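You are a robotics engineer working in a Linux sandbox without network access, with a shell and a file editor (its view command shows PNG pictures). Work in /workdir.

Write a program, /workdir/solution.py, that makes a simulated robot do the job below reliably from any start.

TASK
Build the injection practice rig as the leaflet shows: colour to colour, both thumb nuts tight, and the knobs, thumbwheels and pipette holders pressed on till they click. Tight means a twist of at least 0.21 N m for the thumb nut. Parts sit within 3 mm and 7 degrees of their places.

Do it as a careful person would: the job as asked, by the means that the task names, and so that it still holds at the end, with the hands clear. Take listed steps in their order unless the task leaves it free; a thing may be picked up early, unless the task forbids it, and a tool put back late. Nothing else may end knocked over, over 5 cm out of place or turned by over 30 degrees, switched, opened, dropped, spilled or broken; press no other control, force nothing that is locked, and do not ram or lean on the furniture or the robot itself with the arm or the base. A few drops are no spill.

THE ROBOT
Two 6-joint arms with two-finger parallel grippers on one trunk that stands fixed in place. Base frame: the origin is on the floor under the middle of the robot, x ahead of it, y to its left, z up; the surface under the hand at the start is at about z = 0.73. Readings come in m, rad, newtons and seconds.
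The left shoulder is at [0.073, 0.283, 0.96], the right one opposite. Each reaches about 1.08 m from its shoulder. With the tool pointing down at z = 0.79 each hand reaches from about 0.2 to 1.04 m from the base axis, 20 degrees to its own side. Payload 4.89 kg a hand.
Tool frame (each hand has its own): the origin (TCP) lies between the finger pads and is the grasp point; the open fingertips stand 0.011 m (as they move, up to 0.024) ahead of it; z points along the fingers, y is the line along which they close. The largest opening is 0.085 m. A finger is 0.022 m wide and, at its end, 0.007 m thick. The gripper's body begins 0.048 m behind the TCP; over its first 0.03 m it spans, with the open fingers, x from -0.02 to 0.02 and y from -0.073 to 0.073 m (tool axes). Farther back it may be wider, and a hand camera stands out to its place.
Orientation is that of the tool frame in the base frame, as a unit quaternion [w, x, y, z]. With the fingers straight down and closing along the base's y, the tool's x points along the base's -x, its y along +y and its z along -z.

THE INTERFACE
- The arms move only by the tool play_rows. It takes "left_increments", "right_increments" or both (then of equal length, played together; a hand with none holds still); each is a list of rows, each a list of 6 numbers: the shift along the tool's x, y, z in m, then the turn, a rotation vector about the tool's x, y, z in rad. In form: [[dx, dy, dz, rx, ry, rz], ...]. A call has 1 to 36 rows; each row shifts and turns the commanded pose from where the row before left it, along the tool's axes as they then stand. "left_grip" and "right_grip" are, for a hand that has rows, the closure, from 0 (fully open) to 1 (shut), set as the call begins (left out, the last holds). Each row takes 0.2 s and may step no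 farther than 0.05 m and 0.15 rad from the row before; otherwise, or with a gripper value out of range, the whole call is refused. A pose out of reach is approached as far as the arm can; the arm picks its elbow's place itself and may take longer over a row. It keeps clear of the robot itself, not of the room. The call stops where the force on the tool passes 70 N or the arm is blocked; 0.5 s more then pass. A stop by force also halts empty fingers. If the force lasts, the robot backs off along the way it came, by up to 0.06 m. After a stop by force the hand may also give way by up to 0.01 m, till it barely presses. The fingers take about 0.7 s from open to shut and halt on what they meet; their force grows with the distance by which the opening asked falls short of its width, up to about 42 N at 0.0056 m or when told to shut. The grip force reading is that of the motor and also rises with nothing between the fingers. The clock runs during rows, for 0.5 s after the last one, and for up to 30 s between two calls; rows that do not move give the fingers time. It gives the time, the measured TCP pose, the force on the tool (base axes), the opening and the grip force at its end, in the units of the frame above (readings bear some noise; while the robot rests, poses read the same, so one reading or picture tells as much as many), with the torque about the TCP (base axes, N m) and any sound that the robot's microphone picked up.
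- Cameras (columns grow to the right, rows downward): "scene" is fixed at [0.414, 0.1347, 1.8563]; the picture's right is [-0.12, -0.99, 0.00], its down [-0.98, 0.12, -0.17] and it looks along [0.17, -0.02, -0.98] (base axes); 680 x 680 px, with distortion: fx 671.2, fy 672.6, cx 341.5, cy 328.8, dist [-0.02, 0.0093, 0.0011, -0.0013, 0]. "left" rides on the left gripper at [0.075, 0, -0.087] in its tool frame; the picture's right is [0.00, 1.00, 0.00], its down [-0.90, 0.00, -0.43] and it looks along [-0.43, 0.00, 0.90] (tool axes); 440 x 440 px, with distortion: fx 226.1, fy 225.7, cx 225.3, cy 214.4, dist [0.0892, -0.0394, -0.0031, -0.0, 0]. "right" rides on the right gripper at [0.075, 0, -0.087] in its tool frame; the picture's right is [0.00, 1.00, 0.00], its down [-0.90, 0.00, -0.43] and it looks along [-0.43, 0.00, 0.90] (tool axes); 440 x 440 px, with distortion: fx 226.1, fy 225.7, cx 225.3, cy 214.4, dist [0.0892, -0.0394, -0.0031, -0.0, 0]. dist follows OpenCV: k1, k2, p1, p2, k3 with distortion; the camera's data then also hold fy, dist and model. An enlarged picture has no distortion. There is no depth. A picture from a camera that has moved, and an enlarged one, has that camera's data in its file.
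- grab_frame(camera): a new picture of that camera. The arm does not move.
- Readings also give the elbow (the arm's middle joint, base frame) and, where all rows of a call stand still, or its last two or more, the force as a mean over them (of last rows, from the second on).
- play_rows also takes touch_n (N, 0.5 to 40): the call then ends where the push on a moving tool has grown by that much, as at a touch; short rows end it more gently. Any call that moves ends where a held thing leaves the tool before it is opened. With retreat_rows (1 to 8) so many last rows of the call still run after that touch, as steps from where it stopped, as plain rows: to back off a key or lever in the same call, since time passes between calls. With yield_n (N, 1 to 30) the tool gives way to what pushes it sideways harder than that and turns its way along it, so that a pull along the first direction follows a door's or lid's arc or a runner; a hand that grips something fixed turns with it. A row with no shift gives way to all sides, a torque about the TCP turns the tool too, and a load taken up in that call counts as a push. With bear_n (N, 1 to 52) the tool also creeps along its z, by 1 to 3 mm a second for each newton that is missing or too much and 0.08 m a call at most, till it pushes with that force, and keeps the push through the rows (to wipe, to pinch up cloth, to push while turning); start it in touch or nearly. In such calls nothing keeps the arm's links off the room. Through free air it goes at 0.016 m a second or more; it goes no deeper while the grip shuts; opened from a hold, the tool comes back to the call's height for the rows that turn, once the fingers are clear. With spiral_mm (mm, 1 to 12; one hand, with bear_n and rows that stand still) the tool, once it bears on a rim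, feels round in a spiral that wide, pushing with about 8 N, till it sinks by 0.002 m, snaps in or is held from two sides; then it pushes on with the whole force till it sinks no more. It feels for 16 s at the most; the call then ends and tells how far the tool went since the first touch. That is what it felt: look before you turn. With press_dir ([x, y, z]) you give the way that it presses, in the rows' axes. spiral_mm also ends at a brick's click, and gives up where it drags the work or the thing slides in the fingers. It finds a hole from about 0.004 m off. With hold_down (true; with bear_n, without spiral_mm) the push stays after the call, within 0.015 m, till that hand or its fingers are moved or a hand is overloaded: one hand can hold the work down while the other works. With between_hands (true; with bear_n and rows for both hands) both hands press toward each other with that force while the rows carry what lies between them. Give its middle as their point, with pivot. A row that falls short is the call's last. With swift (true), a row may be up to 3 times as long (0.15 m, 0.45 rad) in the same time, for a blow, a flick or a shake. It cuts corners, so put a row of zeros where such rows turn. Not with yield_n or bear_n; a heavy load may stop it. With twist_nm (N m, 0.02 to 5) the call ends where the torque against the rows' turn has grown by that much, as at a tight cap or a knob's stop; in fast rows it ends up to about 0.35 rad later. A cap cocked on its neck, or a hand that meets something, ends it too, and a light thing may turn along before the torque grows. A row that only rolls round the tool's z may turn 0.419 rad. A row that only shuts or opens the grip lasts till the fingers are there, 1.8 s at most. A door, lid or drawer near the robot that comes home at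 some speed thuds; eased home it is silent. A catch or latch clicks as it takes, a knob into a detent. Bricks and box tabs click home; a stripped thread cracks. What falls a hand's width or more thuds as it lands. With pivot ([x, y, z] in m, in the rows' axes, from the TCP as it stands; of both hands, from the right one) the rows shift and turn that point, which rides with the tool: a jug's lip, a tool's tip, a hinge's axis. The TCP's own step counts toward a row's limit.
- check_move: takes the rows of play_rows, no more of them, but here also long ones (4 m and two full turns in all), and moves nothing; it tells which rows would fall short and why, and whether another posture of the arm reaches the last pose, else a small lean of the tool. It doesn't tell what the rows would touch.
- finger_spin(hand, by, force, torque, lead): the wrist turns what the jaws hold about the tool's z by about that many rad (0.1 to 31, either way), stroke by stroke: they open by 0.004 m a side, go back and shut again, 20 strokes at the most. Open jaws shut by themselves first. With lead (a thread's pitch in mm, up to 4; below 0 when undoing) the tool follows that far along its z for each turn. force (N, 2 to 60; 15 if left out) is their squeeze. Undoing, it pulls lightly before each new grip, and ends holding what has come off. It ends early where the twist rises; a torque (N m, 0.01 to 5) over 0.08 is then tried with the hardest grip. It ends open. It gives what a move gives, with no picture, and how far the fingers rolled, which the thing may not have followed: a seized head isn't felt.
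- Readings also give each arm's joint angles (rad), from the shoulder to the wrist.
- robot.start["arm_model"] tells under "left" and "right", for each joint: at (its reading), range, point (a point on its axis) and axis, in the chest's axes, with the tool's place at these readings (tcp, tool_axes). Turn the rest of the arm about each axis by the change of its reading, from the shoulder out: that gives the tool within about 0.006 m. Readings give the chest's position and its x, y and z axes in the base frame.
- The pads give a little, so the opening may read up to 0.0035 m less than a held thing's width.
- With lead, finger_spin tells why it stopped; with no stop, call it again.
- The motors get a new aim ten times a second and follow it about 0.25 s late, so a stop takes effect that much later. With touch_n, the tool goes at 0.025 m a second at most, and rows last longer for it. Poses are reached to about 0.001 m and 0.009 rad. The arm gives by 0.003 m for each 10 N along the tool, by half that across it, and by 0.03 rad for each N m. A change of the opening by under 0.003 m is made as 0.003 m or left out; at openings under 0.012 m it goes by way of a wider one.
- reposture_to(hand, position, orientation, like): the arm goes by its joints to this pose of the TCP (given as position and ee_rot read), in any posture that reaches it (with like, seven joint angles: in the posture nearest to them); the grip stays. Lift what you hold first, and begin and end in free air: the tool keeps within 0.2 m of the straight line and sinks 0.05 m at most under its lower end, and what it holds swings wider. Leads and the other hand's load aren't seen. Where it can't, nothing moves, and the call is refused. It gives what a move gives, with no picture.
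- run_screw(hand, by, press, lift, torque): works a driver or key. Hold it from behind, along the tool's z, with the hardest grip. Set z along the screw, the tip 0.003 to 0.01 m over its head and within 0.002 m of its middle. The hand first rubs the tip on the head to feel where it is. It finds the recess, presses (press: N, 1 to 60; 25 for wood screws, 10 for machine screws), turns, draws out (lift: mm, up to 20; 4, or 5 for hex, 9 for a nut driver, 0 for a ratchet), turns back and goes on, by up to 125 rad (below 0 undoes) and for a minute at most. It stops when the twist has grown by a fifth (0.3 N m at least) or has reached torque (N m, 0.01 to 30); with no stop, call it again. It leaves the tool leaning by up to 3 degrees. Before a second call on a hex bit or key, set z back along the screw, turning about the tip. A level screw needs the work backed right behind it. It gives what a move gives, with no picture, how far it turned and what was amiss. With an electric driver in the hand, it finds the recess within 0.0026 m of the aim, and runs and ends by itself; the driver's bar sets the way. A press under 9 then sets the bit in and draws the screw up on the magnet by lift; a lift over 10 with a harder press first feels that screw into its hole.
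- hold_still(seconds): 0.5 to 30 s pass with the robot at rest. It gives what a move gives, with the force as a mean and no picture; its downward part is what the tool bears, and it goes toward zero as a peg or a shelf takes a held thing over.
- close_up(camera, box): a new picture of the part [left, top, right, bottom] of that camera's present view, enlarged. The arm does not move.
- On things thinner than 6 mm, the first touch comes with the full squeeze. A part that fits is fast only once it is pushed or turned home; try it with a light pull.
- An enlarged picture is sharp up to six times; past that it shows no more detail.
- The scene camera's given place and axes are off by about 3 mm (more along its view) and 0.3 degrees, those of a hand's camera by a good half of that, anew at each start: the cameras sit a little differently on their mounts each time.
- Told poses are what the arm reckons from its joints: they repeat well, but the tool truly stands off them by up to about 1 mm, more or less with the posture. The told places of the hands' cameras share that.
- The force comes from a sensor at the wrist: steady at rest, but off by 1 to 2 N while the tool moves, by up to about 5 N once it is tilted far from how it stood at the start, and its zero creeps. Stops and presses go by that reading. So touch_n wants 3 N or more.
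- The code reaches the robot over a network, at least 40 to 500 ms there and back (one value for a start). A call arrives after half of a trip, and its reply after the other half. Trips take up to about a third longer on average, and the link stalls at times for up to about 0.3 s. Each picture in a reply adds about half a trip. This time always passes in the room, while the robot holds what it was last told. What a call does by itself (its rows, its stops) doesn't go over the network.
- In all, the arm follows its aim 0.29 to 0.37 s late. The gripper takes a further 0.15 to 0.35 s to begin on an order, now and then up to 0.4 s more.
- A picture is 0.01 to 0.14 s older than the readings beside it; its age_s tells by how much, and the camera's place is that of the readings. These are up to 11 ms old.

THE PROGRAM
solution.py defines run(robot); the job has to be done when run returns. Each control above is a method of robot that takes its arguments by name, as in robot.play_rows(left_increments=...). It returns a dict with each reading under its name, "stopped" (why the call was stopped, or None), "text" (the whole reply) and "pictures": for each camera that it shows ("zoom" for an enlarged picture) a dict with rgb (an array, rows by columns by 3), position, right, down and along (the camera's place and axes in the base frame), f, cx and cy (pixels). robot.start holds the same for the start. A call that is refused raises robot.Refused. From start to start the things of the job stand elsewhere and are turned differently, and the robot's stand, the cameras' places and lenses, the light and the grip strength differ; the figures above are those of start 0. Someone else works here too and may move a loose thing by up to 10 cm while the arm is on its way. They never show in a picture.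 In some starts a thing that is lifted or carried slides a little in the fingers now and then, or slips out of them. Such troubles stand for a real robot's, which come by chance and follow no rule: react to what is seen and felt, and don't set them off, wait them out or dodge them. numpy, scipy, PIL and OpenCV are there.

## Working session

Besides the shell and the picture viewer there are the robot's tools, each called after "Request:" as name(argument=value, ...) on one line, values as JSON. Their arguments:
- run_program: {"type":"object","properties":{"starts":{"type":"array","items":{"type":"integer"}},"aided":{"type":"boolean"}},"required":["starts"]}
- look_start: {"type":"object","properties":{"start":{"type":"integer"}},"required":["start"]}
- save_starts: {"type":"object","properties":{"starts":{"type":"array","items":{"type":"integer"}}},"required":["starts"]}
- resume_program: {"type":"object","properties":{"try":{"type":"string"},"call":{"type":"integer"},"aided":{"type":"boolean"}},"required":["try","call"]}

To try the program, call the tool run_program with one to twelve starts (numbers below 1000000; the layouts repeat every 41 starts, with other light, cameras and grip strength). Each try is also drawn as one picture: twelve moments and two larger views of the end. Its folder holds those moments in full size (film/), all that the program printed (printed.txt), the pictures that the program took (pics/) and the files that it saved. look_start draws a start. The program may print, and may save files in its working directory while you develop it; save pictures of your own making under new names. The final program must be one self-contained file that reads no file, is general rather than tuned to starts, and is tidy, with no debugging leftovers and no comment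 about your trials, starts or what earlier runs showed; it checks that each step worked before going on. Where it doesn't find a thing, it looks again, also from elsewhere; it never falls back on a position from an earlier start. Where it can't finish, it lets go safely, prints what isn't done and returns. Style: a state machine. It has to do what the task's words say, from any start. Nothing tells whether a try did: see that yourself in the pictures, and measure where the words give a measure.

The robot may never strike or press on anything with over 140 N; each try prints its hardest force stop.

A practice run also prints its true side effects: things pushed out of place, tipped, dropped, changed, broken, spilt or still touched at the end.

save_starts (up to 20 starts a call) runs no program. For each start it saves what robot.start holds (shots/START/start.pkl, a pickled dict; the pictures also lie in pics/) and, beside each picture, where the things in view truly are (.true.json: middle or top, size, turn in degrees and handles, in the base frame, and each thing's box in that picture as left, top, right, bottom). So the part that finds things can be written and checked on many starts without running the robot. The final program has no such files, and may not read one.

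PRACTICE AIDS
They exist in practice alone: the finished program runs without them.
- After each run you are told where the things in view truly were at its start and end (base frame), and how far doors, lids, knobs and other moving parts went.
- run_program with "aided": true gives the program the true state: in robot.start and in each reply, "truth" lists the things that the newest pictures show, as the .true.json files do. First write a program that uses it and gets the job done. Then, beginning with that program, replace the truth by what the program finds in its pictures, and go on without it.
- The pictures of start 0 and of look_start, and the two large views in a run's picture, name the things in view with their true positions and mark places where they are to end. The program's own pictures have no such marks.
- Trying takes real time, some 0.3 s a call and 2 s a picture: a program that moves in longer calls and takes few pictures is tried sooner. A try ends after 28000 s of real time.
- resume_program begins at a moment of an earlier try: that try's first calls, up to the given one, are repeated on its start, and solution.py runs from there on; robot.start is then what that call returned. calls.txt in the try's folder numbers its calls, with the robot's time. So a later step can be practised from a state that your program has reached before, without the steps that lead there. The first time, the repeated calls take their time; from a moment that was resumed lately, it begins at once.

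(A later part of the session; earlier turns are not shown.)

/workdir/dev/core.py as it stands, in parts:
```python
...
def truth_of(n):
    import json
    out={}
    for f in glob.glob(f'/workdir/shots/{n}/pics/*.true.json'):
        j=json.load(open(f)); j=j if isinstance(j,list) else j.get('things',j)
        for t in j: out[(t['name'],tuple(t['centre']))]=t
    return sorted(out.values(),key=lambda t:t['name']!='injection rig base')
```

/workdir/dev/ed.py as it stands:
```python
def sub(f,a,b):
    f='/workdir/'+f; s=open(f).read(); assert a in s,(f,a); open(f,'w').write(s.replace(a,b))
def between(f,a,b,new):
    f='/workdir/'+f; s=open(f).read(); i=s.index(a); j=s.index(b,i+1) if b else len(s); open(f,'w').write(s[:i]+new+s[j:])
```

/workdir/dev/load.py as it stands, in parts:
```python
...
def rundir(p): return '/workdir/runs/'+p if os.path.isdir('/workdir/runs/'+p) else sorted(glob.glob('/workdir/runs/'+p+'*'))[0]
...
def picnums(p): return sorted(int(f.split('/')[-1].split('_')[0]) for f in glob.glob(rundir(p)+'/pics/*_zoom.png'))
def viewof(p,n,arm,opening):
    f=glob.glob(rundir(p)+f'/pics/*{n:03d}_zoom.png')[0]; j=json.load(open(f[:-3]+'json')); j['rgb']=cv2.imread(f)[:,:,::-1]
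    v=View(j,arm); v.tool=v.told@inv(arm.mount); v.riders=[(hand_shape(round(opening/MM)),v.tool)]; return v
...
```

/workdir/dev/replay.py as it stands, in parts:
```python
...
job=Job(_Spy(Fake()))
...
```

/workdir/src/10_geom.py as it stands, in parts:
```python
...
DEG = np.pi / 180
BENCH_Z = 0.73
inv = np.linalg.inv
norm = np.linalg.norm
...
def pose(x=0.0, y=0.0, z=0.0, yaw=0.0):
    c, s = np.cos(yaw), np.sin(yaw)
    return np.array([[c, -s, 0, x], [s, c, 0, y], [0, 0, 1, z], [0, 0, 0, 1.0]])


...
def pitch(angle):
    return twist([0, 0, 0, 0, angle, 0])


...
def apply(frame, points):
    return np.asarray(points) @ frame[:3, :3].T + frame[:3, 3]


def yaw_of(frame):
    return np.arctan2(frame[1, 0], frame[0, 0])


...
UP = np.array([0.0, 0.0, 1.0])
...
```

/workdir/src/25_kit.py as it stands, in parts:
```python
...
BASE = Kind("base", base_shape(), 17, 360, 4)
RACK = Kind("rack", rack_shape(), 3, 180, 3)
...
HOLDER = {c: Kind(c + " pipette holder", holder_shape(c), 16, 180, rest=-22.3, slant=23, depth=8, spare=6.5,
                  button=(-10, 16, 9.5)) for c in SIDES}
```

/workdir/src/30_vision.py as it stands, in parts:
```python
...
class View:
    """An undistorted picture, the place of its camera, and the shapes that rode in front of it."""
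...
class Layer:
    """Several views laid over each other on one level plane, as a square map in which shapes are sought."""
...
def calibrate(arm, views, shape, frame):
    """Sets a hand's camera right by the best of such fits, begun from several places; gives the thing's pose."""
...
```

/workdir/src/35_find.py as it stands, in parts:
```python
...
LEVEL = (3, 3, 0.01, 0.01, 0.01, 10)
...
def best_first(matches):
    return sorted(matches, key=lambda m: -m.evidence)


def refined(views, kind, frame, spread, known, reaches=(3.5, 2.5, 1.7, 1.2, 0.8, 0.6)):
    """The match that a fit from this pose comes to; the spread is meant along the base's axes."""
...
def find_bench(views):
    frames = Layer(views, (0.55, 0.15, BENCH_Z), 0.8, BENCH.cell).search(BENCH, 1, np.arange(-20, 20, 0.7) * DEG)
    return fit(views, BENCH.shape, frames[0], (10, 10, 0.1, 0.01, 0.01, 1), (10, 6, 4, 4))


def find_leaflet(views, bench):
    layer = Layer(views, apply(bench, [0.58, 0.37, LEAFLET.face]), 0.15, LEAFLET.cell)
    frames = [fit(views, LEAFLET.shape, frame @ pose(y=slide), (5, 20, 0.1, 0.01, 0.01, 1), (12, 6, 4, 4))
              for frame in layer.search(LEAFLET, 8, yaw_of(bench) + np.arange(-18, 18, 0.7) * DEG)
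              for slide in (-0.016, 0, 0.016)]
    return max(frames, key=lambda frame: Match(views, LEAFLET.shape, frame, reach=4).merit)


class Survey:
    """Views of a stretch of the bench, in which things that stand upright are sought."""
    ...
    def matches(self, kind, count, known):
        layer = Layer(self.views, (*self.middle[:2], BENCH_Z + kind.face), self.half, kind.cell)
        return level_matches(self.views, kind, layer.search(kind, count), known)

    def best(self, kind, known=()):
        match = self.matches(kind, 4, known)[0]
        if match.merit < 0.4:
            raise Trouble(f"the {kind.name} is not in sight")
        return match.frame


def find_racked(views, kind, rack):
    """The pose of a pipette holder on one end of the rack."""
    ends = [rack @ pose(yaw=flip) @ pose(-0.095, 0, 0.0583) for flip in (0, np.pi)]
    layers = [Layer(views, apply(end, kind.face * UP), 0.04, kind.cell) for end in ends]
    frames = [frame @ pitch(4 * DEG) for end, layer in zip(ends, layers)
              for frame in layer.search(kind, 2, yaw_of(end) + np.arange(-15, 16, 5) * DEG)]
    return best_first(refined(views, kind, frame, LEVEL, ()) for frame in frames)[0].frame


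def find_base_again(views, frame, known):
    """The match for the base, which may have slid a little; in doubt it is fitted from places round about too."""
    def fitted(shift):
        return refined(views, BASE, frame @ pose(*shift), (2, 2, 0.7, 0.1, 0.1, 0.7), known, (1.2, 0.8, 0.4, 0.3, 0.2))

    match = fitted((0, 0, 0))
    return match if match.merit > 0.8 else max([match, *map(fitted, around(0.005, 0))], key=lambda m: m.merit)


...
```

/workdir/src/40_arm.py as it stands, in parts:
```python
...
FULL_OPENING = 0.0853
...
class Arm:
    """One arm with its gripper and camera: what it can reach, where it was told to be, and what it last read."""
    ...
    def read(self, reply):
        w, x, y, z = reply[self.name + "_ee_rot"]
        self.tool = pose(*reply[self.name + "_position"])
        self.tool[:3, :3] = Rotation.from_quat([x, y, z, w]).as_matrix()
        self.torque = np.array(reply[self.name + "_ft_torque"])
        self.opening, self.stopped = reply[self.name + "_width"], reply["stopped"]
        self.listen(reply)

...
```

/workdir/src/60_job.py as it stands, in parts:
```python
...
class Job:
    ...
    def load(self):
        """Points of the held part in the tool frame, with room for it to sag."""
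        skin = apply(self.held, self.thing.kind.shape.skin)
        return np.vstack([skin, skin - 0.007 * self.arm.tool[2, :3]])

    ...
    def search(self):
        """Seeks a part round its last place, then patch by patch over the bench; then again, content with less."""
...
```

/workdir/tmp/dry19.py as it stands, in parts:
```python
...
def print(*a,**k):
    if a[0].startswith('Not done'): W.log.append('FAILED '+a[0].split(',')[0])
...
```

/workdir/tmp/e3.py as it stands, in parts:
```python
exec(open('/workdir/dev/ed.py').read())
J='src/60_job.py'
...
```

```bash
cd /workdir && cat dev/replay.py; cat dev/core.py; grep -n "def rack_shape" -A10 src/25_kit.py; grep -n "class Kind" -A28 src/25_kit.py; grep -n "def bench_shape" -A14 src/25_kit.py; sed -n 195,225p src/25_kit.py; cat src/40_arm.py
```

```text
# replays the recorded pictures of a run through the present sources, with a perfect arm
import os,sys,json,glob,pickle
run_,ncalls=sys.argv[1],int(sys.argv[2])
os.makedirs('/workdir/tmp/rp',exist_ok=True); os.chdir('/workdir/tmp/rp'); os.system('rm -f *')
UPTO='60'; exec(open('/workdir/dev/core.py').read()); exec(open('/workdir/dev/hook.py').read())
class Stop(Exception): pass
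class Fake:
    class Refused(Exception): pass
    def __init__(s):
        s.start=pickle.load(open(f'/workdir/shots/{run_.split("start")[1]}/start.pkl','rb')); s.r=dict(s.start); s.n=0
        s.pics=sorted(glob.glob(f'/workdir/runs/{run_}/pics/*_zoom.png'),key=lambda f:int(f.split('/')[-1].split('_')[0]))
    def tick(s):
        s.n+=1
        if s.n>ncalls: raise Stop
    def close_up(s,camera,box):
        s.tick(); f=s.pics.pop(0); j=json.load(open(f[:-3]+'json')); j['rgb']=cv2.imread(f)[:,:,::-1]
        if camera!='scene':
            a=next(a for a in job.arms if a.name==camera); d=norm((a.tool@a.mount)[:3,3]-j['position'])
            if d>0.01: print('diverged at',s.n,d); raise Stop
        return {'pictures':{'zoom':j},'text':'','stopped':None}
    def play_rows(s,**k):
        s.tick(); h='left' if 'left_increments' in k else 'right'; T=toolof(s.r,h)
        for r in k[h+'_increments']: T=T@twist(r)
        s.r[h+'_position']=T[:3,3].tolist(); s.r[h+'_ee_rot']=np.roll(Rotation.from_matrix(T[:3,:3]).as_quat(),1).tolist()
        if h+'_grip' in k: s.r[h+'_width']=(1-k[h+'_grip'])*FULL_OPENING
        return dict(s.r)
job=Job(_Spy(Fake()))
try: job.run()
except Stop: pass
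import sys,pickle,glob,time
for _f in sorted(glob.glob('/workdir/src/*.py')):
    if _f.split('/')[-1][:2] <= globals().get('UPTO','45'): exec(compile(open(_f).read(),_f,'exec'))
def overlay(view,items,size=660,blockers=()):
    im=cv2.resize(np.clip(view.image,0,255).astype(np.uint8)[:,:,::-1],(size,size),interpolation=cv2.INTER_CUBIC); k=size/view.size
    for shape,frame in items:
        s=view.edges(shape,frame,0.0006,blockers)
        if s:
            for p,c in zip(view.project(s[0])[0],s[3]):
                q=(p+0.5)*k-0.5
                cv2.circle(im,tuple((q*16).astype(int).tolist()),16,(0,255,0) if c>0.4 else (255,0,255),-1,cv2.LINE_AA,4)
    return im
def sheet(ims,cols,name='/workdir/tmp/a.png'):
    ims=list(ims)
    while len(ims)%cols: ims.append(ims[0]*0)
    cv2.imwrite(name,np.vstack([np.hstack(ims[i:i+cols]) for i in range(0,len(ims),cols)]))
def undist(p):
    K=np.array([[p['f'],0,p['cx']],[0,p['fy'],p['cy']],[0,0,1]]); K2=K.copy();K2[1,1]=K[0,0]
    q=dict(p); q['rgb']=cv2.undistort(p['rgb'],K,np.array(p['dist'],float),None,K2); return q
def toolof(s,h):
    w,x,y,z=s[h+'_ee_rot']; T=pose(*s[h+'_position']); T[:3,:3]=Rotation.from_quat([x,y,z,w]).as_matrix(); return T
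def truth_of(n):
    import json
    out={}
    for f in glob.glob(f'/workdir/shots/{n}/pics/*.true.json'):
        j=json.load(open(f)); j=j if isinstance(j,list) else j.get('things',j)
        for t in j: out[(t['name'],tuple(t['centre']))]=t
    return sorted(out.values(),key=lambda t:t['name']!='injection rig base')
148:def rack_shape():
149-    shape = Shape(4.0)
150-    shape.rectangle(-125, 125, -20, 20, 3)
151-    shape.box(-125, 125, -20, 20, 0, 3)
152-    for side in SIDES.values():
153-        shape.box(95 * side, 121 * side, -13, 13, 0, 58)
154-    return shape
155-
156-
157-def bench_shape():
158-    """The work place, from the yellow line's front end; x runs to the back and y to the left."""
179:class Kind:
180-    """A sort of thing, in mm and degrees.
181-
182-    face: the height at which it is sought; turn: the yaw after which it looks alike; cell: the grain of that search;
183-    doubles: the yaws that only a close fit tells apart; rest: its pitch as it stands on the bench.
184-    grip: the fingertips' height over its foot; slant: how far the hand may be tilted to it when it goes on;
185-    depth: how far it goes onto its place; spare: how much of that it may have left when the hand stops;
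186-    button: for a part that clicks on, the x and z at which it is pressed and the fingers' opening for that.
187-    """
188-
189-    def __init__(self, name, shape, face, turn, cell=1.5, doubles=(0,), rest=0,
190-                 grip=3, slant=0, depth=0, spare=0, button=None):
191-        self.name, self.shape = name, shape
192-        self.is_round, _, self.half = shape.solids[0] if shape.solids else (False, None, None)
193-        self.face, self.cell, self.grip, self.depth, self.spare = np.multiply((face, cell, grip, depth, spare), MM)
194-        self.turn, self.slant, self.doubles = turn * DEG, slant * DEG, np.multiply(doubles, DEG)
195-        self.up = np.array([-np.sin(rest * DEG), 0, np.cos(rest * DEG)])
196-        self.button = button and tuple(np.multiply(button, MM))
197-
198-
199-KNOB_BORE = bore_shape()
200-BENCH = Kind("bench", bench_shape(), 0, 360, 6)
201-LEAFLET = Kind("leaflet", leaflet_shape(), 2, 360, 4)
202-BASE = Kind("base", base_shape(), 17, 360, 4)
203-RACK = Kind("rack", rack_shape(), 3, 180, 3)
204-INSERT = Kind("stage insert", insert_shape(), 13, 0, grip=5.5, slant=15, depth=4.6)
205-DISH = Kind("dish", dish_shape(), 3, 60, doubles=(-20, 0, 20), grip=4.5, slant=15, depth=4)
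206-RISER = Kind("riser", block(44, 26, 14, "grey", 0.4, [(10, 0, 4.88), (-10, 0, 3.99)]), 13, 180, doubles=(0, 180),
207-             depth=78, spare=7)
157:def bench_shape():
158-    """The work place, from the yellow line's front end; x runs to the back and y to the left."""
159-    shape = Shape(12.0)
160-    shape.line((0, -200, 0), (0, 800, 0))
161-    shape.line((0, 800, 0), (800, 800, 0))
162-    for y in (-5, 5):
163-        shape.line((5, y, 0), (795, y, 0))
164-    shape.spot("gold", [(x, 0, 0) for x in range(10, 800, 20)])
165-    return shape
166-
167-
168-def leaflet_shape():
169-    """The leaflet on its stand, from the middle of its lower edge; it leans back along x."""
170-    shape = Shape(8.0)
171-    shape.line((0, -211, 2), (0, 211, 2))
        self.up = np.array([-np.sin(rest * DEG), 0, np.cos(rest * DEG)])
        self.button = button and tuple(np.multiply(button, MM))


KNOB_BORE = bore_shape()
BENCH = Kind("bench", bench_shape(), 0, 360, 6)
LEAFLET = Kind("leaflet", leaflet_shape(), 2, 360, 4)
BASE = Kind("base", base_shape(), 17, 360, 4)
RACK = Kind("rack", rack_shape(), 3, 180, 3)
INSERT = Kind("stage insert", insert_shape(), 13, 0, grip=5.5, slant=15, depth=4.6)
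DISH = Kind("dish", dish_shape(), 3, 60, doubles=(-20, 0, 20), grip=4.5, slant=15, depth=4)
RISER = Kind("riser", block(44, 26, 14, "grey", 0.4, [(10, 0, 4.88), (-10, 0, 3.99)]), 13, 180, doubles=(0, 180),
             depth=78, spare=7)
FINE = Kind("fine drive", fine_shape(), 17, 180, doubles=(0, 180), depth=42)
GOLD = Kind("gold arm", gold_shape(), 13, 360, grip=2.5, depth=24)
NUT = Kind("thumb nut", nut_shape(), 17, 0, depth=12, spare=7.5)
KNOB = Kind("knob", puck(11.8, 18, "blue", 11.4, bore=4.7), 17, 0, slant=23, depth=9, spare=1.5, button=(0, 18, 0))
WHEEL = Kind("thumbwheel", wheel_shape(), 17, 0, slant=23, depth=9, spare=1.5, button=(0, 16, 0))
COARSE = {c: Kind(c + " coarse drive", coarse_shape(c), 22, 360, depth=64) for c in SIDES}
BARREL = {c: Kind(c + " barrel", barrel_shape(c), 46, 0, grip=18, slant=30, depth=14) for c in SIDES}
HOLDER = {c: Kind(c + " pipette holder", holder_shape(c), 16, 180, rest=-22.3, slant=23, depth=8, spare=6.5,
                  button=(-10, 16, 9.5)) for c in SIDES}


# ---------------------------------------------------------------- the arms

UPPER_ARM, FOREARM, WRIST_SIDE, WRIST_LINK, TOOL_LENGTH = 0.425, 0.392, 0.134, 0.100, 0.242
FULL_OPENING = 0.0853


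def fingertip(opening):
    """How far the fingertips stand ahead of the TCP: they swing forward as they shut."""
    return np.sqrt(0.0575 ** 2 - (0.037 - (0.085 - opening) / 2) ** 2) - 0.033


@functools.lru_cache(maxsize=None)
def hand_shape(opening):
    """The gripper in the tool frame, for an opening in whole mm."""
    shape = Shape(1.6)
    tip, gap = fingertip(opening * MM) / MM, opening / 2
    for side in (1, -1):
        shape.box(-11, 11, side * gap, side * (gap + 7.5), tip - 7, tip)
        shape.box(-11, 11, side * gap, side * (gap + 13.5), tip - 38, tip - 6)
    shape.step = 3.0
    for side in (1, -1):
        shape.box(-19.5, 19.5, side * (gap - 1), side * (gap + 29), tip - 58, tip - 39)
    shape.box(-20, 20, -min(gap + 41, 72), min(gap + 41, 72), -62, -48)
    shape.box(-20, 20, -64 - gap / 5, 64 + gap / 5, -97, -62)
    shape.step = 5.0
    shape.drum(0, 0, 39, -200, -97)
    return shape


def camera_shape():
    """The camera, its bracket and the box opposite, in the tool frame."""
    shape = Shape(3.0)
    shape.box(69, 95, -16, 16, -112, -86, -25 * DEG)
    shape.box(38, 74, -7, 7, -118, -108, -25 * DEG)
    shape.box(-51, -28, -15, 15, -119, -81)
    return shape


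CAMERA = camera_shape()


def tool_pose(position, yaw, tilt=0.0):
    """A tool that points down with its camera on the side given by yaw, then tilted about its closing line."""
    return pose(*position, yaw) @ DOWN @ pitch(tilt)


def tool_angles(tool):
    yaw = np.arctan2(tool[0, 1], -tool[1, 1])
    level = pose(yaw=-yaw) @ tool
    return yaw, np.arctan2(level[0, 2], -level[2, 2])


class Arm:
    """One arm with its gripper and camera: what it can reach, where it was told to be, and what it last read."""

    def __init__(self, robot, name):
        self.robot, self.name = robot, name
        self.side = 1 if name == "left" else -1
        start = robot.start
        self.shoulder = np.array(start["chest position"]) + start["arm_model"][name]["point"][0]
        self.roll_limit = start["arm_model"][name]["range"][-1][1]
        self.clicked = False
        self.read(start)
        picture = start["pictures"][name]
        self.lens = {key: picture[key] for key in ("f", "cx", "cy", "dist")}
        self.frame_size = len(picture["rgb"])
        self.mount = inv(self.tool) @ camera_pose(picture)
        self.correction = np.eye(4)
        self.rest = tool_pose([0.42, 0.3 * self.side, 1.27], np.pi)

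    def read(self, reply):
        w, x, y, z = reply[self.name + "_ee_rot"]
        self.tool = pose(*reply[self.name + "_position"])
        self.tool[:3, :3] = Rotation.from_quat([x, y, z, w]).as_matrix()
        self.torque = np.array(reply[self.name + "_ft_torque"])
        self.opening, self.stopped = reply[self.name + "_width"], reply["stopped"]
        self.listen(reply)

    def listen(self, reply):
        self.clicked |= bool(re.search("heard:.*(snap|click)", reply["text"]))
        return reply

    def posture(self, tool, spare=0.008):
        """Elbow, the two wrist points and the roll of the last joint for a tool pose; None out of reach."""
        centre = tool[:3, 3] - TOOL_LENGTH * tool[:3, 2]
        out = centre - self.shoulder
        level = norm(out[:2])
        if level < 0.28:
            return None
        pan = np.arctan2(out[1], out[0]) + self.side * np.arcsin(WRIST_SIDE / level)
        ahead, across = np.array([np.cos(pan), np.sin(pan), 0]), np.array([-np.sin(pan), np.cos(pan), 0])
        link = np.cross(tool[:3, 2], across)
        link /= norm(link)
        wrist = centre - WRIST_LINK * link + self.side * WRIST_SIDE * across
        span = norm(wrist - self.shoulder)
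        is_folded = self.side * across @ tool[:3, 2] > 0.84 - 5 * spare
        if is_folded or not 0.24 < span < UPPER_ARM + FOREARM - spare:
            return None
        rise = np.arcsin((wrist[2] - self.shoulder[2]) / span)
        rise += np.arccos((UPPER_ARM ** 2 + span ** 2 - FOREARM ** 2) / (2 * UPPER_ARM * span))
        elbow = self.shoulder + UPPER_ARM * (np.cos(rise) * ahead + [0, 0, np.sin(rise)])
        roll = np.arctan2(np.cross(-link, tool[:3, 0]) @ tool[:3, 2], -link @ tool[:3, 0])
        if abs(roll) > self.roll_limit - 7 * spare:
            return None
        return elbow, wrist, centre - WRIST_LINK * link, roll

    def to_partner(self, points):
        """The least distance from points to the other arm at its rest: to the line of its hand or of its upper arm."""
        hand = points - self.rest[:3, 3] * (1, -1, 1)
        hand[:, 2] = np.minimum(hand[:, 2], 0)
        upper_arm = points[:, :2] - (self.shoulder[0] + 0.02, self.side * WRIST_SIDE - self.shoulder[1])
        return min(norm(hand, axis=1).min(), norm(upper_arm, axis=1).min())

    def rolled(self, place, roll):
        """The upright tool at a place, with the last joint at this roll."""
        out = place - self.shoulder
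        pan = np.arctan2(out[1], out[0]) + self.side * np.arcsin(WRIST_SIDE / norm(out[:2]))
        return tool_pose(place, pan + np.pi - roll)

    def course(self, start, goal, step=0.048, turn=0.14):
        """Tool poses on the straight way to the goal, turning the way round that the wrist allows."""
        ends = []
        for tool in (start, goal):
            yaw, tilt = tool_angles(tool)
            out = tool[:3, 3] - TOOL_LENGTH * tool[:3, 2] - self.shoulder
            pan = np.arctan2(out[1], out[0]) + self.side * np.arcsin(min(WRIST_SIDE / norm(out[:2]), 1))
            posture = self.posture(tool, spare=0)
            middle = pan + np.pi - (posture[3] if posture else 0)
            yaw = middle + wrap(yaw - middle)
            rest = untwist(inv(tool_pose(tool[:3, 3], yaw, tilt)) @ tool)
            ends.append(np.r_[tool[:3, 3], yaw, tilt, rest])
        change = ends[1] - ends[0]
        count = int(max(norm(change[:3]) / step, (norm(change[3:5]) + norm(change[8:])) / turn)) + 1
        places = [ends[0] + change * (i + 1) / count for i in range(count)]
        return [tool_pose(p[:3], p[3], p[4]) @ twist(p[5:]) for p in places]

    def play(self, poses, opening=None, **options):
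        """Goes through the poses; tells whether it got to the last one unhindered."""
        if opening is not None:
            options[self.name + "_grip"] = float(np.clip(1 - opening / FULL_OPENING, 0, 1))
        chain = [self.tool, *poses]
        rows = [untwist(inv(a) @ b).round(8).tolist() for a, b in zip(chain, chain[1:])]
        for first in range(0, len(rows), 36):
            options[self.name + "_increments"] = rows[first:first + 36]
            self.read(self.robot.play_rows(**options))
            if self.stopped and "left the tool" in self.stopped:
                raise Dropped("the part slipped out")
            if self.stopped:
                return False
        return True

    def move(self, *goals, opening=None, first_step=0.048):
        """Goes straight from goal to goal. Each leg ends with a row of a few mm, so that the arm lands well."""
        poses = [self.tool]
        for goal in goals:
            poses += self.course(poses[-1], goal, first_step if goal is goals[0] else 0.048)
            last = untwist(inv(poses[-2]) @ goal)
            share = 1 / max(norm(last[:3]) / 0.005, norm(last[3:]) / 0.04, 1e-9)
            if share < 0.6:
                poses.insert(-1, poses[-2] @ twist(last * (1 - share)))
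            poses.append(goal)
        if self.play(poses[1:], opening) and norm((self.tool - goal)[:3, 3]) > 0.003:
            self.play([*self.course(self.tool, goal, 0.02), goal])
        if self.stopped:
            raise Trouble("the arm was held up")
        if norm((self.tool - goal)[:3, 3]) > 0.008:
            raise NoWay("the arm fell short")

    def feel(self, distance, touch, gentle=0.006, way=UP):
        """Goes so far against a direction, slowly at first and at last; gives the distance left at a touch."""
        start, depths = self.tool, [0.0]
        while depths[-1] < distance:
            is_slow = depths[-1] < gentle or depths[-1] > distance - 0.011
            depths.append(min(depths[-1] + (0.0015 if is_slow else 0.005), distance))
        self.play([pose(*(-depth * way)) @ start for depth in depths[1:]], touch_n=touch)
        return distance - (start[:3, 3] - self.tool[:3, 3]) @ way

    def bear(self, force, poses=None, **options):
        """Presses straight down, standing still or going through the poses."""
        if self.tool[2, 2] > -np.cos(2 * DEG):
            options["press_dir"] = (-self.tool[2, :3]).tolist()
        self.play(poses or [self.tool] * 2, bear_n=force, **options)

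    def roll(self, angle, *then, **options):
        """Turns about the fingers' own line, clockwise from behind; tells whether it got all the way."""
        turns = np.linspace(0, angle, int(abs(angle) / 0.41) + 2)[1:]
        return self.play([*(self.tool @ pose(yaw=turn) for turn in turns), *then], **options)

    def grip(self, opening):
        self.play([self.tool], opening)

    def look(self, box=None):
        """An enlarged picture of a part of this hand's view, or of all of it."""
        box = [0, 0, self.frame_size, self.frame_size] if box is None else [int(v) for v in box]
        picture = self.listen(self.robot.close_up(camera=self.name, box=box))["pictures"]["zoom"]
        return View(picture, self, [(hand_shape(round(self.opening / MM)), self.tool)])

    def look_at(self, points):
        """An enlarged picture that just holds these points, as far as the camera sees them."""
        lens, size = self.lens, self.frame_size
        seen = apply(inv(self.tool @ self.mount @ self.correction), points)
        flat = np.clip(seen[:, :2] / np.maximum(seen[:, 2:], 0.01), -1.1, 1.1)
        square = (flat ** 2).sum(1, keepdims=True)
        pixels = flat * (1 + lens["dist"][0] * square + lens["dist"][1] * square ** 2) * lens["f"]
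        pixels = np.clip(pixels + (lens["cx"], lens["cy"]), 0, size)
        low, high = pixels.min(0), pixels.max(0)
        side = int(np.clip((high - low).max(), size / 6 + 1, size))
        corner = np.clip((low + high - side) / 2, 0, size - side).astype(int)
        return self.look([*corner, *(corner + side)])
```

```bash
cd /workdir && ls shots | sort -n | tr '\n' ' '; cat src/50_room.py
```

```text
0 1 2 3 4 5 6 7 8 9 10 11 12 13 14 15 16 17 18 19 20 21 22 23 24 25 

# ---------------------------------------------------------------- the room and the free space in it

LEFT_WALL, BACK_WALL = 0.822, 0.82
AMPLE = 0.03


class Thing:
    """A thing of the kit and its pose. It is lost while that is in doubt, and seated once it belongs to the rig."""

    def __init__(self, kind, frame, lost=False, seated=False):
        self.kind, self.frame, self.lost, self.seated = kind, frame, lost, seated

    @property
    def centre(self):
        return apply(self.frame, self.kind.shape.middle)

    def surroundings(self, margin):
        """Points round the thing, for framing a picture of it."""
        skin = self.kind.shape.skin
        return apply(self.frame, list(itertools.product(*zip(skin.min(0) - margin, skin.max(0) + margin))))


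def square(middle, half):
    return np.asarray(middle) + half * np.array([(1, 1, 0), (1, -1, 0), (-1, 1, 0), (-1, -1, 0)])


class Room:
    """Where everything stands, and how near a pose of an arm comes to it."""

    def __init__(self, bench, leaflet):
        self.bench, self.leaflet = bench, leaflet
        self.things = []

    def others(self, *but):
        return [thing for thing in self.things if thing not in but and not thing.lost]

    def known(self, *but):
        return [(thing.kind.shape, thing.frame) for thing in self.others(*but)]

    def is_taken(self, centre, *but):
        """Whether what is seen at this place is a known thing, a piece of the rig, or a drawing on the leaflet."""
        def claims(thing):
            if thing.seated:
                return thing.kind.shape.distance(apply(inv(thing.frame), [centre]), body_only=True) < 0
            return norm(thing.centre - centre) < 0.007

        x, y, _ = apply(inv(self.leaflet), centre)
        return (x > 0.015 and abs(y) < 0.21) or any(map(claims, self.others(*but)))

    def to_fixtures(self, points):
        inside = apply(inv(self.bench), points)
        walls = min(LEFT_WALL - inside[:, 1].max(), BACK_WALL - inside[:, 0].max())
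        return min(walls - 0.004, LEAFLET.shape.distance(apply(inv(self.leaflet), points)))

    def to_things(self, points, but=(), most=AMPLE, owner=None):
        """The least gap between points and the things; where it is small, also from the things to the points' owner."""
        least = most
        points = points[points[:, 2] < BENCH_Z + 0.13 + most]
        for thing in self.others(*but) if len(points) else ():
            shape = thing.kind.shape
            near = points[norm(points[:, :2] - thing.frame[:2, 3], axis=1) < shape.reach + most]
            gap = shape.distance(apply(inv(thing.frame), near)) if len(near) else most
            if owner and 0 < gap < 0.015:
                gap = min(gap, owner[0].distance(apply(inv(owner[1]) @ thing.frame, shape.skin)))
            least = min(least, gap)
        return least

    def clearance(self, arm, tool, opening, but=(), load=None):
        """The least gap round an arm at this pose, up to AMPLE; below zero if it hits something or does not reach."""
        posture = arm.posture(tool)
        if posture is None:
            return -1.0
        joints = np.array([*posture[:3], tool[:3, 3] - TOOL_LENGTH * tool[:3, 2]])
        links = np.linspace(joints[:-1], joints[1:], 4).reshape(-1, 3)
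        hand = hand_shape(round(opening / MM))
        skin, camera = apply(tool, hand.skin), apply(tool, CAMERA.skin)
        least = min(self.to_fixtures(links) - 0.055, links[:, 2].min() - BENCH_Z - 0.08, arm.to_partner(links) - 0.15,
                    8 * (skin[:, 2].min() - BENCH_Z - 0.0008), camera[:, 2].min() - BENCH_Z - 0.003)
        if least < 0:
            return least
        points = np.vstack([skin, camera] + ([] if load is None else [apply(tool, load)]))
        return min(least, self.to_fixtures(points), self.to_things(points, but, owner=(hand, tool)),
                   self.to_things(links, but, 0.1) - 0.07)

    def free_arc(self, arm, place, opening, but):
        """The first and last roll of the widest free turn of an upright tool at a place."""
        rolls = np.linspace(-1, 1, 31) * (arm.roll_limit - 0.15)
        runs = itertools.groupby(
            rolls, lambda roll: self.clearance(arm, raised(arm.rolled(place, roll), 0.004), opening, but) > 0.007)
        arc = max((list(run) for is_free, run in runs if is_free), key=len, default=[])
        if len(arc) < 3:
            raise Trouble("there is no room to turn")
        return arc[0], arc[-1]

    def viewpoint(self, arm, target, distance, yaw, keep_yaw=0.3):
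        """A free pose that points the tool at the target, as upright, as close and as near this yaw as can be."""
        choices = itertools.product(np.arange(-180, 180, 20) * DEG, np.arange(-45, 46, 7.5) * DEG, (0, 0.03, 0.06, 0.1))
        for turn, tilt, more in sorted(choices, key=lambda c: keep_yaw * abs(c[0]) + abs(c[1]) + 4 * c[2]):
            tool = tool_pose(target, yaw + turn, tilt) @ pose(z=-distance - more)
            if self.clearance(arm, tool, FULL_OPENING) > 0.02:
                return tool
        return None


class Route:
    """A free way for one arm from a pose to another. It may pass close to things only near its ends."""

    def __init__(self, room, arm, start, goal, opening, but=(), load=None):
        self.arm, self.start, self.goal = arm, start, goal
        self.gap = functools.partial(room.clearance, arm, opening=opening, but=but, load=load)
        self.ends = [(end[:3, 3], np.clip(self.gap(end) - 0.004, -0.006, 0.014)) for end in (start, goal)]
        self.bench = room.bench

    def is_free(self, a, b, widening=0.15):
        return np.allclose(a, b) or all(
            self.gap(tool) >= min(0.014, *(gap + widening * norm(tool[:3, 3] - end) for end, gap in self.ends))
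            for tool in self.arm.course(a, b, 0.025, 0.2))

    def corners(self):
        """Straight if it can be, else over the top and as low as can be, else by way of the open space."""
        start, goal = self.start, self.goal
        if self.is_free(start, goal):
            return [goal]
        for height in min(start[2, 3], goal[2, 3]) + np.array([0.03, 0.06, 0.09, 0.12, 0.16, 0.22, 0.3]):
            path = [start, *(raised(end, max(height - end[2, 3], 0)) for end in (start, goal)), goal]
            if all(self.is_free(path[i], path[i + 1]) for i in (1, 0, 2)):
                return [b for a, b in zip(path, path[1:]) if not np.allclose(a, b)]
        path = self.way_out(start) + self.way_out(goal)[::-1]
        ahead, corners = [tool for a, b in zip(path, path[1:]) for tool in self.arm.course(a, b, 0.05, 1)], [start]
        while ahead:
            farthest = next((i for i in range(len(ahead) - 1, 0, -1) if self.is_free(corners[-1], ahead[i])), 0)
            corners, ahead = [*corners, ahead[farthest]], ahead[farthest + 1:]
        return corners[1:]

    def way_out(self, end):
        """Poses that lead, in small steps at first, from an end to the open space."""
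        hub = np.array([0.55, 0.2 * self.arm.side, BENCH_Z + 0.22])
        steps = np.vstack([np.eye(5, dtype=int), -np.eye(5, dtype=int)])
        queue, seen = [(0, (0,) * 5, [end])], {(0,) * 5}
        while queue and len(seen) < 1200:
            _, cell, path = heapq.heappop(queue)
            posture = self.arm.posture(path[-1], 0)
            centre = self.arm.rolled(hub, 0.7 * posture[3] if posture else 0)
            if self.is_free(path[-1], centre, 0.05):
                return [*path, centre]
            for new in {tuple(step + cell) for step in steps} - seen:
                seen.add(new)
                tool = about(end[:3, 3], pose(yaw=0.15 * new[3])) @ end @ pitch(0.1 * new[4])
                tool[:3, 3] += 0.02 * self.bench[:3, :3] @ new[:3]
                if self.is_free(path[-1], tool, 0.05):
                    heapq.heappush(queue, (norm(tool[:3, 3] - hub) - 2 * self.gap(tool), new, [*path, tool]))
        raise NoWay("there is no free way")
```

```bash
cd /workdir && cat > dev/t_rack.py <<'EOF'
"""t_rack.py RUN...: rack candidates from the survey pictures of recorded tries"""
exec(open('/workdir/dev/load.py').read())
import types
S0=pickle.load(open('/workdir/shots/0/start.pkl','rb'))
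def survey_views(p):
    rob=types.SimpleNamespace(start=S0); R,L=Arm(rob,'right'),Arm(rob,'left')
    who=[None,R,L]+[R]*12+[L]*8+[L]*3+[R]*3
    views=[]
    for n,a in zip(picnums(p),who):
        if a: views.append(viewof(p,n,a,FULL_OPENING))
        else:
            f=rundir(p)+f'/pics/{n:03d}_zoom.png'; j=json.load(open(f[:-3]+'json')); j['rgb']=cv2.imread(f)[:,:,::-1]; views.append(View(j))
    c=f'/workdir/tmp/sv_{p}.pkl'
    if os.path.exists(c): bench,base,L.correction,R.correction,leaf=pickle.load(open(c,'rb'))
    else:
        bench=find_bench(views[:3]); leaf=find_leaflet(views[:3],bench)
        base=Survey(views[:23],apply(bench,[0.36,0.28,0]),0.56).best(BASE)
        base=calibrate(L,views[23:26],BASE.shape,base); base=calibrate(R,views[26:29],BASE.shape,base)
        pickle.dump((bench,base,L.correction,R.correction,leaf),open(c,'wb'))
    return views,bench,base,leaf
if __name__=='__main__':
  for p in sys.argv[1:]:
    t=time.time(); views,bench,base,leaf=survey_views(p)
    sv=Survey(views,apply(bench,[0.36,0.28,0]),0.56); known=[(BASE.shape,base)]
    layer=Layer(views,(*sv.middle[:2],BENCH_Z+RACK.face),sv.half,RACK.cell)
    fr=layer.search(RACK,int(os.environ.get('N',30)))
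    ms=[(i,refined(views,RACK,f,LEVEL,known)) for i,f in enumerate(fr)]
    ms.sort(key=lambda m:-m[1].evidence)
    print(p,f'{time.time()-t:.0f}s','base',apply(inv(bench),base[:3,3])[:2],' | '.join(f'#{i} {m.merit:.2f} {m.evidence:.1f} {apply(inv(bench),m.frame[:3,3])[:2]}' for i,m in ms[:5]),flush=True)
EOF
python dev/t_rack.py 038_start36 038_start37 038_start38
```

```text
038_start36 9s base [0.24 0.46] #1 0.58 8.3 [0.48 0.41] | #23 0.50 6.0 [0.48 0.43] | #20 0.49 5.7 [0.49 0.38] | #27 0.47 4.9 [0.49 0.37] | #0 0.42 1.8 [-0.02 -0.14]
038_start37 11s base [0.33 0.36] #0 0.60 11.0 [0.45 0.35] | #1 0.55 9.0 [0.45 0.32] | #2 0.53 8.5 [0.45 0.38] | #9 0.52 7.8 [0.45 0.3 ] | #8 0.60 7.4 [0.41 0.35]
038_start38 9s base [0.33 0.37] #0 0.61 11.1 [0.45 0.38] | #2 0.54 8.4 [0.45 0.35] | #1 0.53 8.3 [0.45 0.41] | #3 0.50 7.1 [0.45 0.34] | #5 0.49 6.7 [0.45 0.43]
```

Request:
save_starts(starts=[36])

```text
shots/36: start.pkl, pics/000_scene.true.json, pics/000_right.true.json, pics/000_left.true.json
```

```bash
cd /workdir && cat > tmp/r36.py <<'EOF'
import sys
sys.argv=['x','038_start36','47']
exec(open('/workdir/dev/replay.py').read())
np.set_printoptions(precision=3,suppress=True)
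for t in job.room.things: print(t.kind.name,t.frame[:3,3],t.lost, apply(inv(job.room.bench),t.frame[:3,3])[:2])
for t in truth_of(36):
    if 'holder' in t['name'] or 'rack' in t['name'] or 'rest' in t['name']: print(t['name'],t['centre'])
EOF
python tmp/r36.py
```

```text
base [0.621 0.234 0.73 ] False [0.239 0.458]
rack [ 0.371 -0.04   0.73 ] False [-0.017  0.189]
teal pipette holder [0.369 0.079 0.788] False [-0.016  0.308]
red pipette holder [0.369 0.079 0.788] False [-0.016  0.308]
riser [ 0.685 -0.19   0.73 ] False [0.294 0.032]
thumbwheel [ 0.677 -0.026  0.73 ] False [0.289 0.196]
gold arm [ 0.869 -0.188  0.73 ] False [0.478 0.03 ]
thumbwheel [0.71  0.369 0.73 ] False [0.332 0.59 ]
knob [0.771 0.074 0.73 ] False [0.386 0.294]
red coarse drive [ 0.788 -0.061  0.73 ] False [0.4   0.158]
teal coarse drive [0.986 0.462 0.73 ] False [0.61  0.677]
fine drive [0.711 0.084 0.73 ] False [0.326 0.306]
fine drive [ 0.549 -0.136  0.73 ] False [0.159 0.089]
gold arm [0.555 0.381 0.73 ] False [0.177 0.605]
riser [0.778 0.532 0.73 ] False [0.404 0.752]
dish [ 0.887 -0.032  0.73 ] False [0.499 0.186]
stage insert [0.695 0.461 0.73 ] False [0.319 0.683]
knob [0.879 0.493 0.73 ] False [0.503 0.71 ]
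red barrel [0.564 0.105 0.73 ] False [0.18 0.33]
teal barrel [0.842 0.431 0.73 ] False [0.465 0.649]
thumb nut [0.487 0.462 0.73 ] False [0.111 0.689]
thumb nut [ 0.557 -0.063  0.73 ] False [0.169 0.162]
gold holder arm [0.556, 0.38, 0.74]
gold holder arm [0.869, -0.187, 0.74]
```

```bash
cd /workdir && cat > tmp/e1.py <<'EOF'
exec(open('/workdir/dev/ed.py').read())
f='/workdir/src/35_find.py'
s=open(f).read()
a=s.index('def find_racked'); b=s.index('def find_base_again')
s=s[:a]+'''def find_racked(views, kind, rack):
    """The match for a pipette holder on one end of the rack."""
    ends = [rack @ pose(yaw=flip) @ pose(-0.095, 0, 0.0583) for flip in (0, np.pi)]
    layers = [Layer(views, apply(end, kind.face * UP), 0.04, kind.cell) for end in ends]
    frames = [frame @ pitch(4 * DEG) for end, layer in zip(ends, layers)
              for frame in layer.search(kind, 2, yaw_of(end) + np.arange(-15, 16, 5) * DEG)]
    return best_first(refined(views, kind, frame, LEVEL, ()) for frame in frames)[0]


'''+s[b:]
open(f,'w').write(s)
EOF
python tmp/e1.py; cat > dev/t_rack2.py <<'EOF'
__name__='x'
exec(open('/workdir/dev/t_rack.py').read())
for p in sys.argv[1:]:
    t=time.time(); views,bench,base,leaf=survey_views(p)
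    sv=Survey(views,apply(bench,[0.36,0.28,0]),0.56); known=[(BASE.shape,base)]
    t=time.time(); ms=sv.matches(RACK,20,known); t1=time.time()-t
    out=[];seen=[]
    for m in ms:
        if any(norm(m.centre-c)<0.13 for c in seen) and len(seen)!=1: continue
        if len(seen)>=4: break
        seen.append(m.centre)
        hs=[find_racked(views,k,m.frame) for k in HOLDER.values()]
        out.append(f'{m.merit:.2f} {m.evidence:.1f} {apply(inv(bench),m.frame[:3,3])[:2]} h {hs[0].merit:.2f} {hs[1].merit:.2f} {hs[0].evidence+hs[1].evidence:.0f}')
    bs=sv.matches(BASE,4,())
    print(p[9:],f'{t1:.0f}/{time.time()-t:.0f}s',' | '.join(out),'B',[round(b.evidence) for b in bs],flush=True)
EOF
(python dev/t_rack2.py $(cd runs; ls -d 038* 034* | head -19) > tmp/ra.txt 2>&1 &  python dev/t_rack2.py 038_start38 $(cd runs; ls -d 035* 036*) > tmp/rb.txt 2>&1; wait); cat tmp/ra.txt tmp/rb.txt | sed 's/0\././g' | cut -c1-175
```

```text
11 2/10s .60 1.9 [.48 .34] h .83 .82 36 | .54 8.6 [.48 .31] h .83 .82 35 | .38 1.4 [-.02  .12] h .09 .09 -6 B [49, 12, -2, -3]
18 3/14s .62 11.0 [.46 .39] h .80 .83 36 | .54 8.5 [.46 .42] h .79 .83 36 | .39 1.5 [-.02 -.03] h .08 .08 -6 | .34 .7 [-.02  .13] h .07 .07 -8 B [46, 2, 1, -8]
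22 2/14s .61 1.9 [.45 .4 ] h .82 .82 34 | .53 7.9 [.45 .42] h .53 .82 24 | .46 2.4 [-.03 -.17] h .09 .09 -5 | .44 1.6 [-.15  .46] h .14 .14 -4 B [46, 2, -3, -8]
23 2/11s .58 9.8 [.49 .39] h .80 .81 33 | .54 8.4 [.49 .4 ] h .79 .81 33 | .49 4.9 [.58 .55] h .18 .17 -6 | .54 2.6 [.88 .38] h .22 .22 -1 B [47, 4, 3, -6]
24 2/10s .62 11.3 [.48 .32] h .81 .84 35 | .57 9.7 [.48 .34] h .81 .84 35 | .48 2.3 [-.02 -.15] h .13 .13 -3 | .44 2.0 [-.02  .01] h .11 .11 -5 B [47, 2, -5, -6]
5 2/11s .58 1.1 [.5  .37] h .81 .79 31 | .52 7.9 [.5  .35] h .81 .79 31 | .52 2.5 [.86 .29] h .18 .18 -3 | .53 2.5 [.86 .5 ] h .19 .19 -3 B [45, 0, 0, -2]
7 2/12s .61 1.5 [.47 .34] h .88 .85 37 | .53 7.9 [.47 .36] h .88 .86 37 | .57 3.0 [.87 .51] h .18 .18 -2 | .43 2.3 [-.02  .19] h .10 .10 -7 B [49, 3, 0, -3]
9 2/11s .53 7.9 [.48 .37] h .82 .69 30 | .50 7.0 [.48 .4 ] h .82 .69 30 | .41 1.6 [-.02 -.14] h .13 .13 -4 | .38 1.3 [-.02  .02] h .10 .10 -6 B [40, 5, -4, -5]
26 2/11s .61 1.2 [.42 .39] h .83 .77 25 | .55 8.3 [.43 .42] h .83 .78 25 | .43 3.1 [.58 .41] h .13 .47 1 | .42 2.8 [-.02  .13] h .08 .08 -8 B [48, -2, -2, -4]
27 3/11s .58 8.8 [.45 .37] h .77 .72 25 | .51 6.8 [.45 .4 ] h .77 .71 24 | .50 5.6 [.56 .47] h .17 .29 -3 | .58 3.2 [.91 .48] h .14 .14 -4 B [47, -5, -7, -7]
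28 2/11s .59 1.4 [.49 .32] h .84 .80 33 | .52 7.8 [.49 .34] h .84 .80 33 | .46 2.7 [-.02  .55] h .08 .08 -7 | .40 1.7 [-.02  .41] h .12 .12 -6 B [48, 0, 0, -4]
30 3/10s .62 11.2 [.47 .39] h .77 .80 32 | .57 9.5 [.47 .42] h .78 .79 32 | .56 2.9 [.86 .32] h .15 .15 -4 | .56 2.9 [.84 .55] h .20 .20 -2 B [46, -2, -4, -5]
31 3/12s .61 11.4 [.46 .34] h .80 .76 32 | .56 9.5 [.46 .36] h .80 .76 32 | .46 1.7 [-.1   .69] h .19 .19 -3 | .33 .6 [-.02  .11] h .10 .10 -6 B [42, 0, 0, 0]
32 2/11s .58 1.1 [.46 .35] h .82 .80 34 | .52 7.7 [.46 .38] h .59 .69 23 | .44 2.8 [-.02  .03] h .09 .09 -8 | .45 2.6 [-.02  .55] h .07 .12 -7 B [46, 3, -1, -4]
33 2/12s .64 12.2 [.46 .37] h .83 .81 37 | .58 1.2 [.46 .34] h .83 .81 37 | .52 7.3 [.56 .45] h .08 .37 -3 | .63 3.6 [.87 .38] h .15 .15 -4 B [48, 6, 6, -6]
34 2/11s .55 8.6 [.49 .37] h .87 .73 33 | .52 7.6 [.49 .38] h .87 .73 33 | .50 6.2 [.6  .46] h .12 .25 -5 | .54 2.6 [.89 .46] h .48 .48 3 B [43, -1, -3, -8]
35 2/10s .63 11.5 [.46 .38] h .83 .83 37 | .55 8.8 [.47 .41] h .83 .83 37 | .44 2.4 [-.02  .05] h .09 .09 -8 | .41 1.9 [-.02  .2 ] h .09 .09 -6 B [46, 0, -2, -3]
36 2/10s .58 8.3 [.48 .41] h .78 .76 23 | .42 1.8 [-.02 -.14] h .10 .10 -4 | .36 1.0 [-.02  .06] h .10 .10 -7 | .35 .9 [-.02  .19] h .07 .07 -7 B [47, -4, -6, -9]
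37 3/12s .60 11.0 [.45 .35] h .81 .81 36 | .55 9.0 [.45 .32] h .59 .81 28 | .52 6.9 [.6  .46] h .09 .09 -9 | .35 .8 [-.02 -.  ] h .09 .09 -7 B [45, 9, -3, -4]
38 3/13s .61 11.1 [.45 .38] h .81 .81 36 | .54 8.4 [.45 .35] h .81 .76 34 | .49 6.3 [.59 .45] h .15 .36 -2 | .39 1.8 [-.02  .18] h .08 .13 -6 B [46, 1, -4, -9]
41 2/12s .56 8.5 [.48 .38] h .78 .73 24 | .52 7.1 [.49 .36] h .78 .73 24 | .62 3.5 [.89 .3 ] h .14 .14 -4 | .40 1.7 [-.02  .06] h .09 .09 -7 B [49, -2, -3, -5]
42 3/14s .61 11.3 [.47 .38] h .82 .80 35 | .55 9.0 [.47 .4 ] h .82 .80 35 | .39 2.9 [.59 .32] h .31 .17 -3 | .36 .9 [-.02 -.11] h .09 .09 -5 B [46, 3, -3, -4]
43 4/13s .61 11.3 [.47 .35] h .82 .84 38 | .54 8.7 [.48 .32] h .82 .84 38 | .29 -.1 [-.02 -.  ] h .10 .10 -7 B [47, 5, 2, 1]
44 2/11s .60 1.7 [.49 .43] h .84 .87 35 | .52 8.0 [.49 .41] h .84 .87 35 | .44 2.5 [-.02  .04] h .11 .11 -7 | .43 2.1 [-.02  .54] h .09 .09 -7 B [47, 11, -1, -5]
45 3/13s .56 9.2 [.46 .34] h .81 .76 34 | .51 7.7 [.46 .33] h .81 .76 34 | .57 3.1 [.87 .42] h .22 .22 -2 | .53 2.6 [.88 .22] h .21 .21 -2 B [41, 0, -2, -3]
47 2/12s .59 1.6 [.46 .38] h .80 .80 35 | .53 8.4 [.46 .4 ] h .80 .81 35 | .53 6.8 [.57 .48] h .17 .30 -4 | .64 3.8 [.91 .59] h .14 .14 -4 B [46, 4, 1, -4]
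49 2/10s .62 11.6 [.46 .35] h .85 .79 36 | .56 9.3 [.46 .38] h .85 .80 36 | .54 2.8 [.83 .61] h .23 .23 -2 | .54 2.8 [.85 .47] h .20 .20 -2 B [47, 13, -1, -3]
51 2/12s .64 12.2 [.44 .38] h .83 .82 38 | .57 9.6 [.45 .36] h .83 .82 38 | .53 6.8 [.59 .52] h .10 .10 -9 | .44 2.7 [-.02  .53] h .08 .08 -7 B [50, 2, 2, -1]
53 2/12s .61 1.7 [.44 .36] h .83 .83 37 | .55 8.5 [.44 .38] h .83 .83 37 | .57 3.2 [.87 .4 ] h .15 .15 -4 | .38 2.4 [.56 .3 ] h .24 .38 -0 B [47, 7, 0, -1]
54 2/11s .64 11.7 [.45 .35] h .82 .83 35 | .57 9.2 [.45 .37] h .82 .83 35 | .49 3.0 [-.02 -.13] h .13 .13 -4 | .45 2.7 [-.02  .03] h .10 .10 -7 B [46, 3, -1, -6]
55 3/12s .59 1.2 [.49 .32] h .81 .78 31 | .52 7.8 [.49 .35] h .81 .78 31 | .53 6.6 [.58 .5 ] h .15 .29 -4 B [46, 2, 0, -9]
56 3/11s .56 9.7 [.47 .4 ] h .80 .76 33 | .53 8.4 [.47 .43] h .80 .75 33 | .33 .5 [-.02  .55] h .12 .12 -6 B [43, 3, 3, -2]
57 3/12s .62 11.4 [.47 .36] h .88 .85 38 | .55 8.6 [.47 .33] h .88 .85 38 | .54 5.9 [.59 .53] h .13 .29 -3 | .36 1.1 [-.02  .05] h .11 .11 -7 B [49, 1, 1, 0]
58 2/12s .63 11.7 [.49 .39] h .88 .86 38 | .56 9.2 [.48 .37] h .87 .86 38 | .41 1.8 [-.02  .54] h .06 .06 -8 | .40 1.7 [-.02  .19] h .10 .10 -7 B [51, 2, -3, -3]
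60 2/10s .60 8.7 [.45 .41] h .69 .75 19 | .57 7.9 [.46 .42] h .69 .71 18 | .54 2.7 [.85 .22] h .14 .14 -4 | .40 2.1 [.75 .35] h .32 .22 -1 B [50, -2, -2, -4]
61 3/11s .60 11.0 [.48 .38] h .80 .78 36 | .53 8.4 [.48 .36] h .80 .79 36 | .48 2.8 [.88 .37] h .18 .18 -3 | .45 2.1 [.87 .23] h .14 .14 -4 B [46, 2, 1, -3]
62 2/11s .62 9.4 [.47 .36] h .82 .76 22 | .56 7.6 [.47 .38] h .82 .76 22 | .51 5.0 [.58 .46] h .16 .45 0 | .43 1.4 [.24 .44] h .10 .15 -12 B [47, 0, -2, -7]
66 2/10s .60 1.4 [.47 .28] h .80 .85 33 | .52 7.8 [.48 .3 ] h .80 .85 33 | .42 2.0 [-.02 -.05] h .07 .07 -6 | .39 1.5 [-.02  .1 ] h .08 .08 -7 B [47, -3, -4, -7]
```

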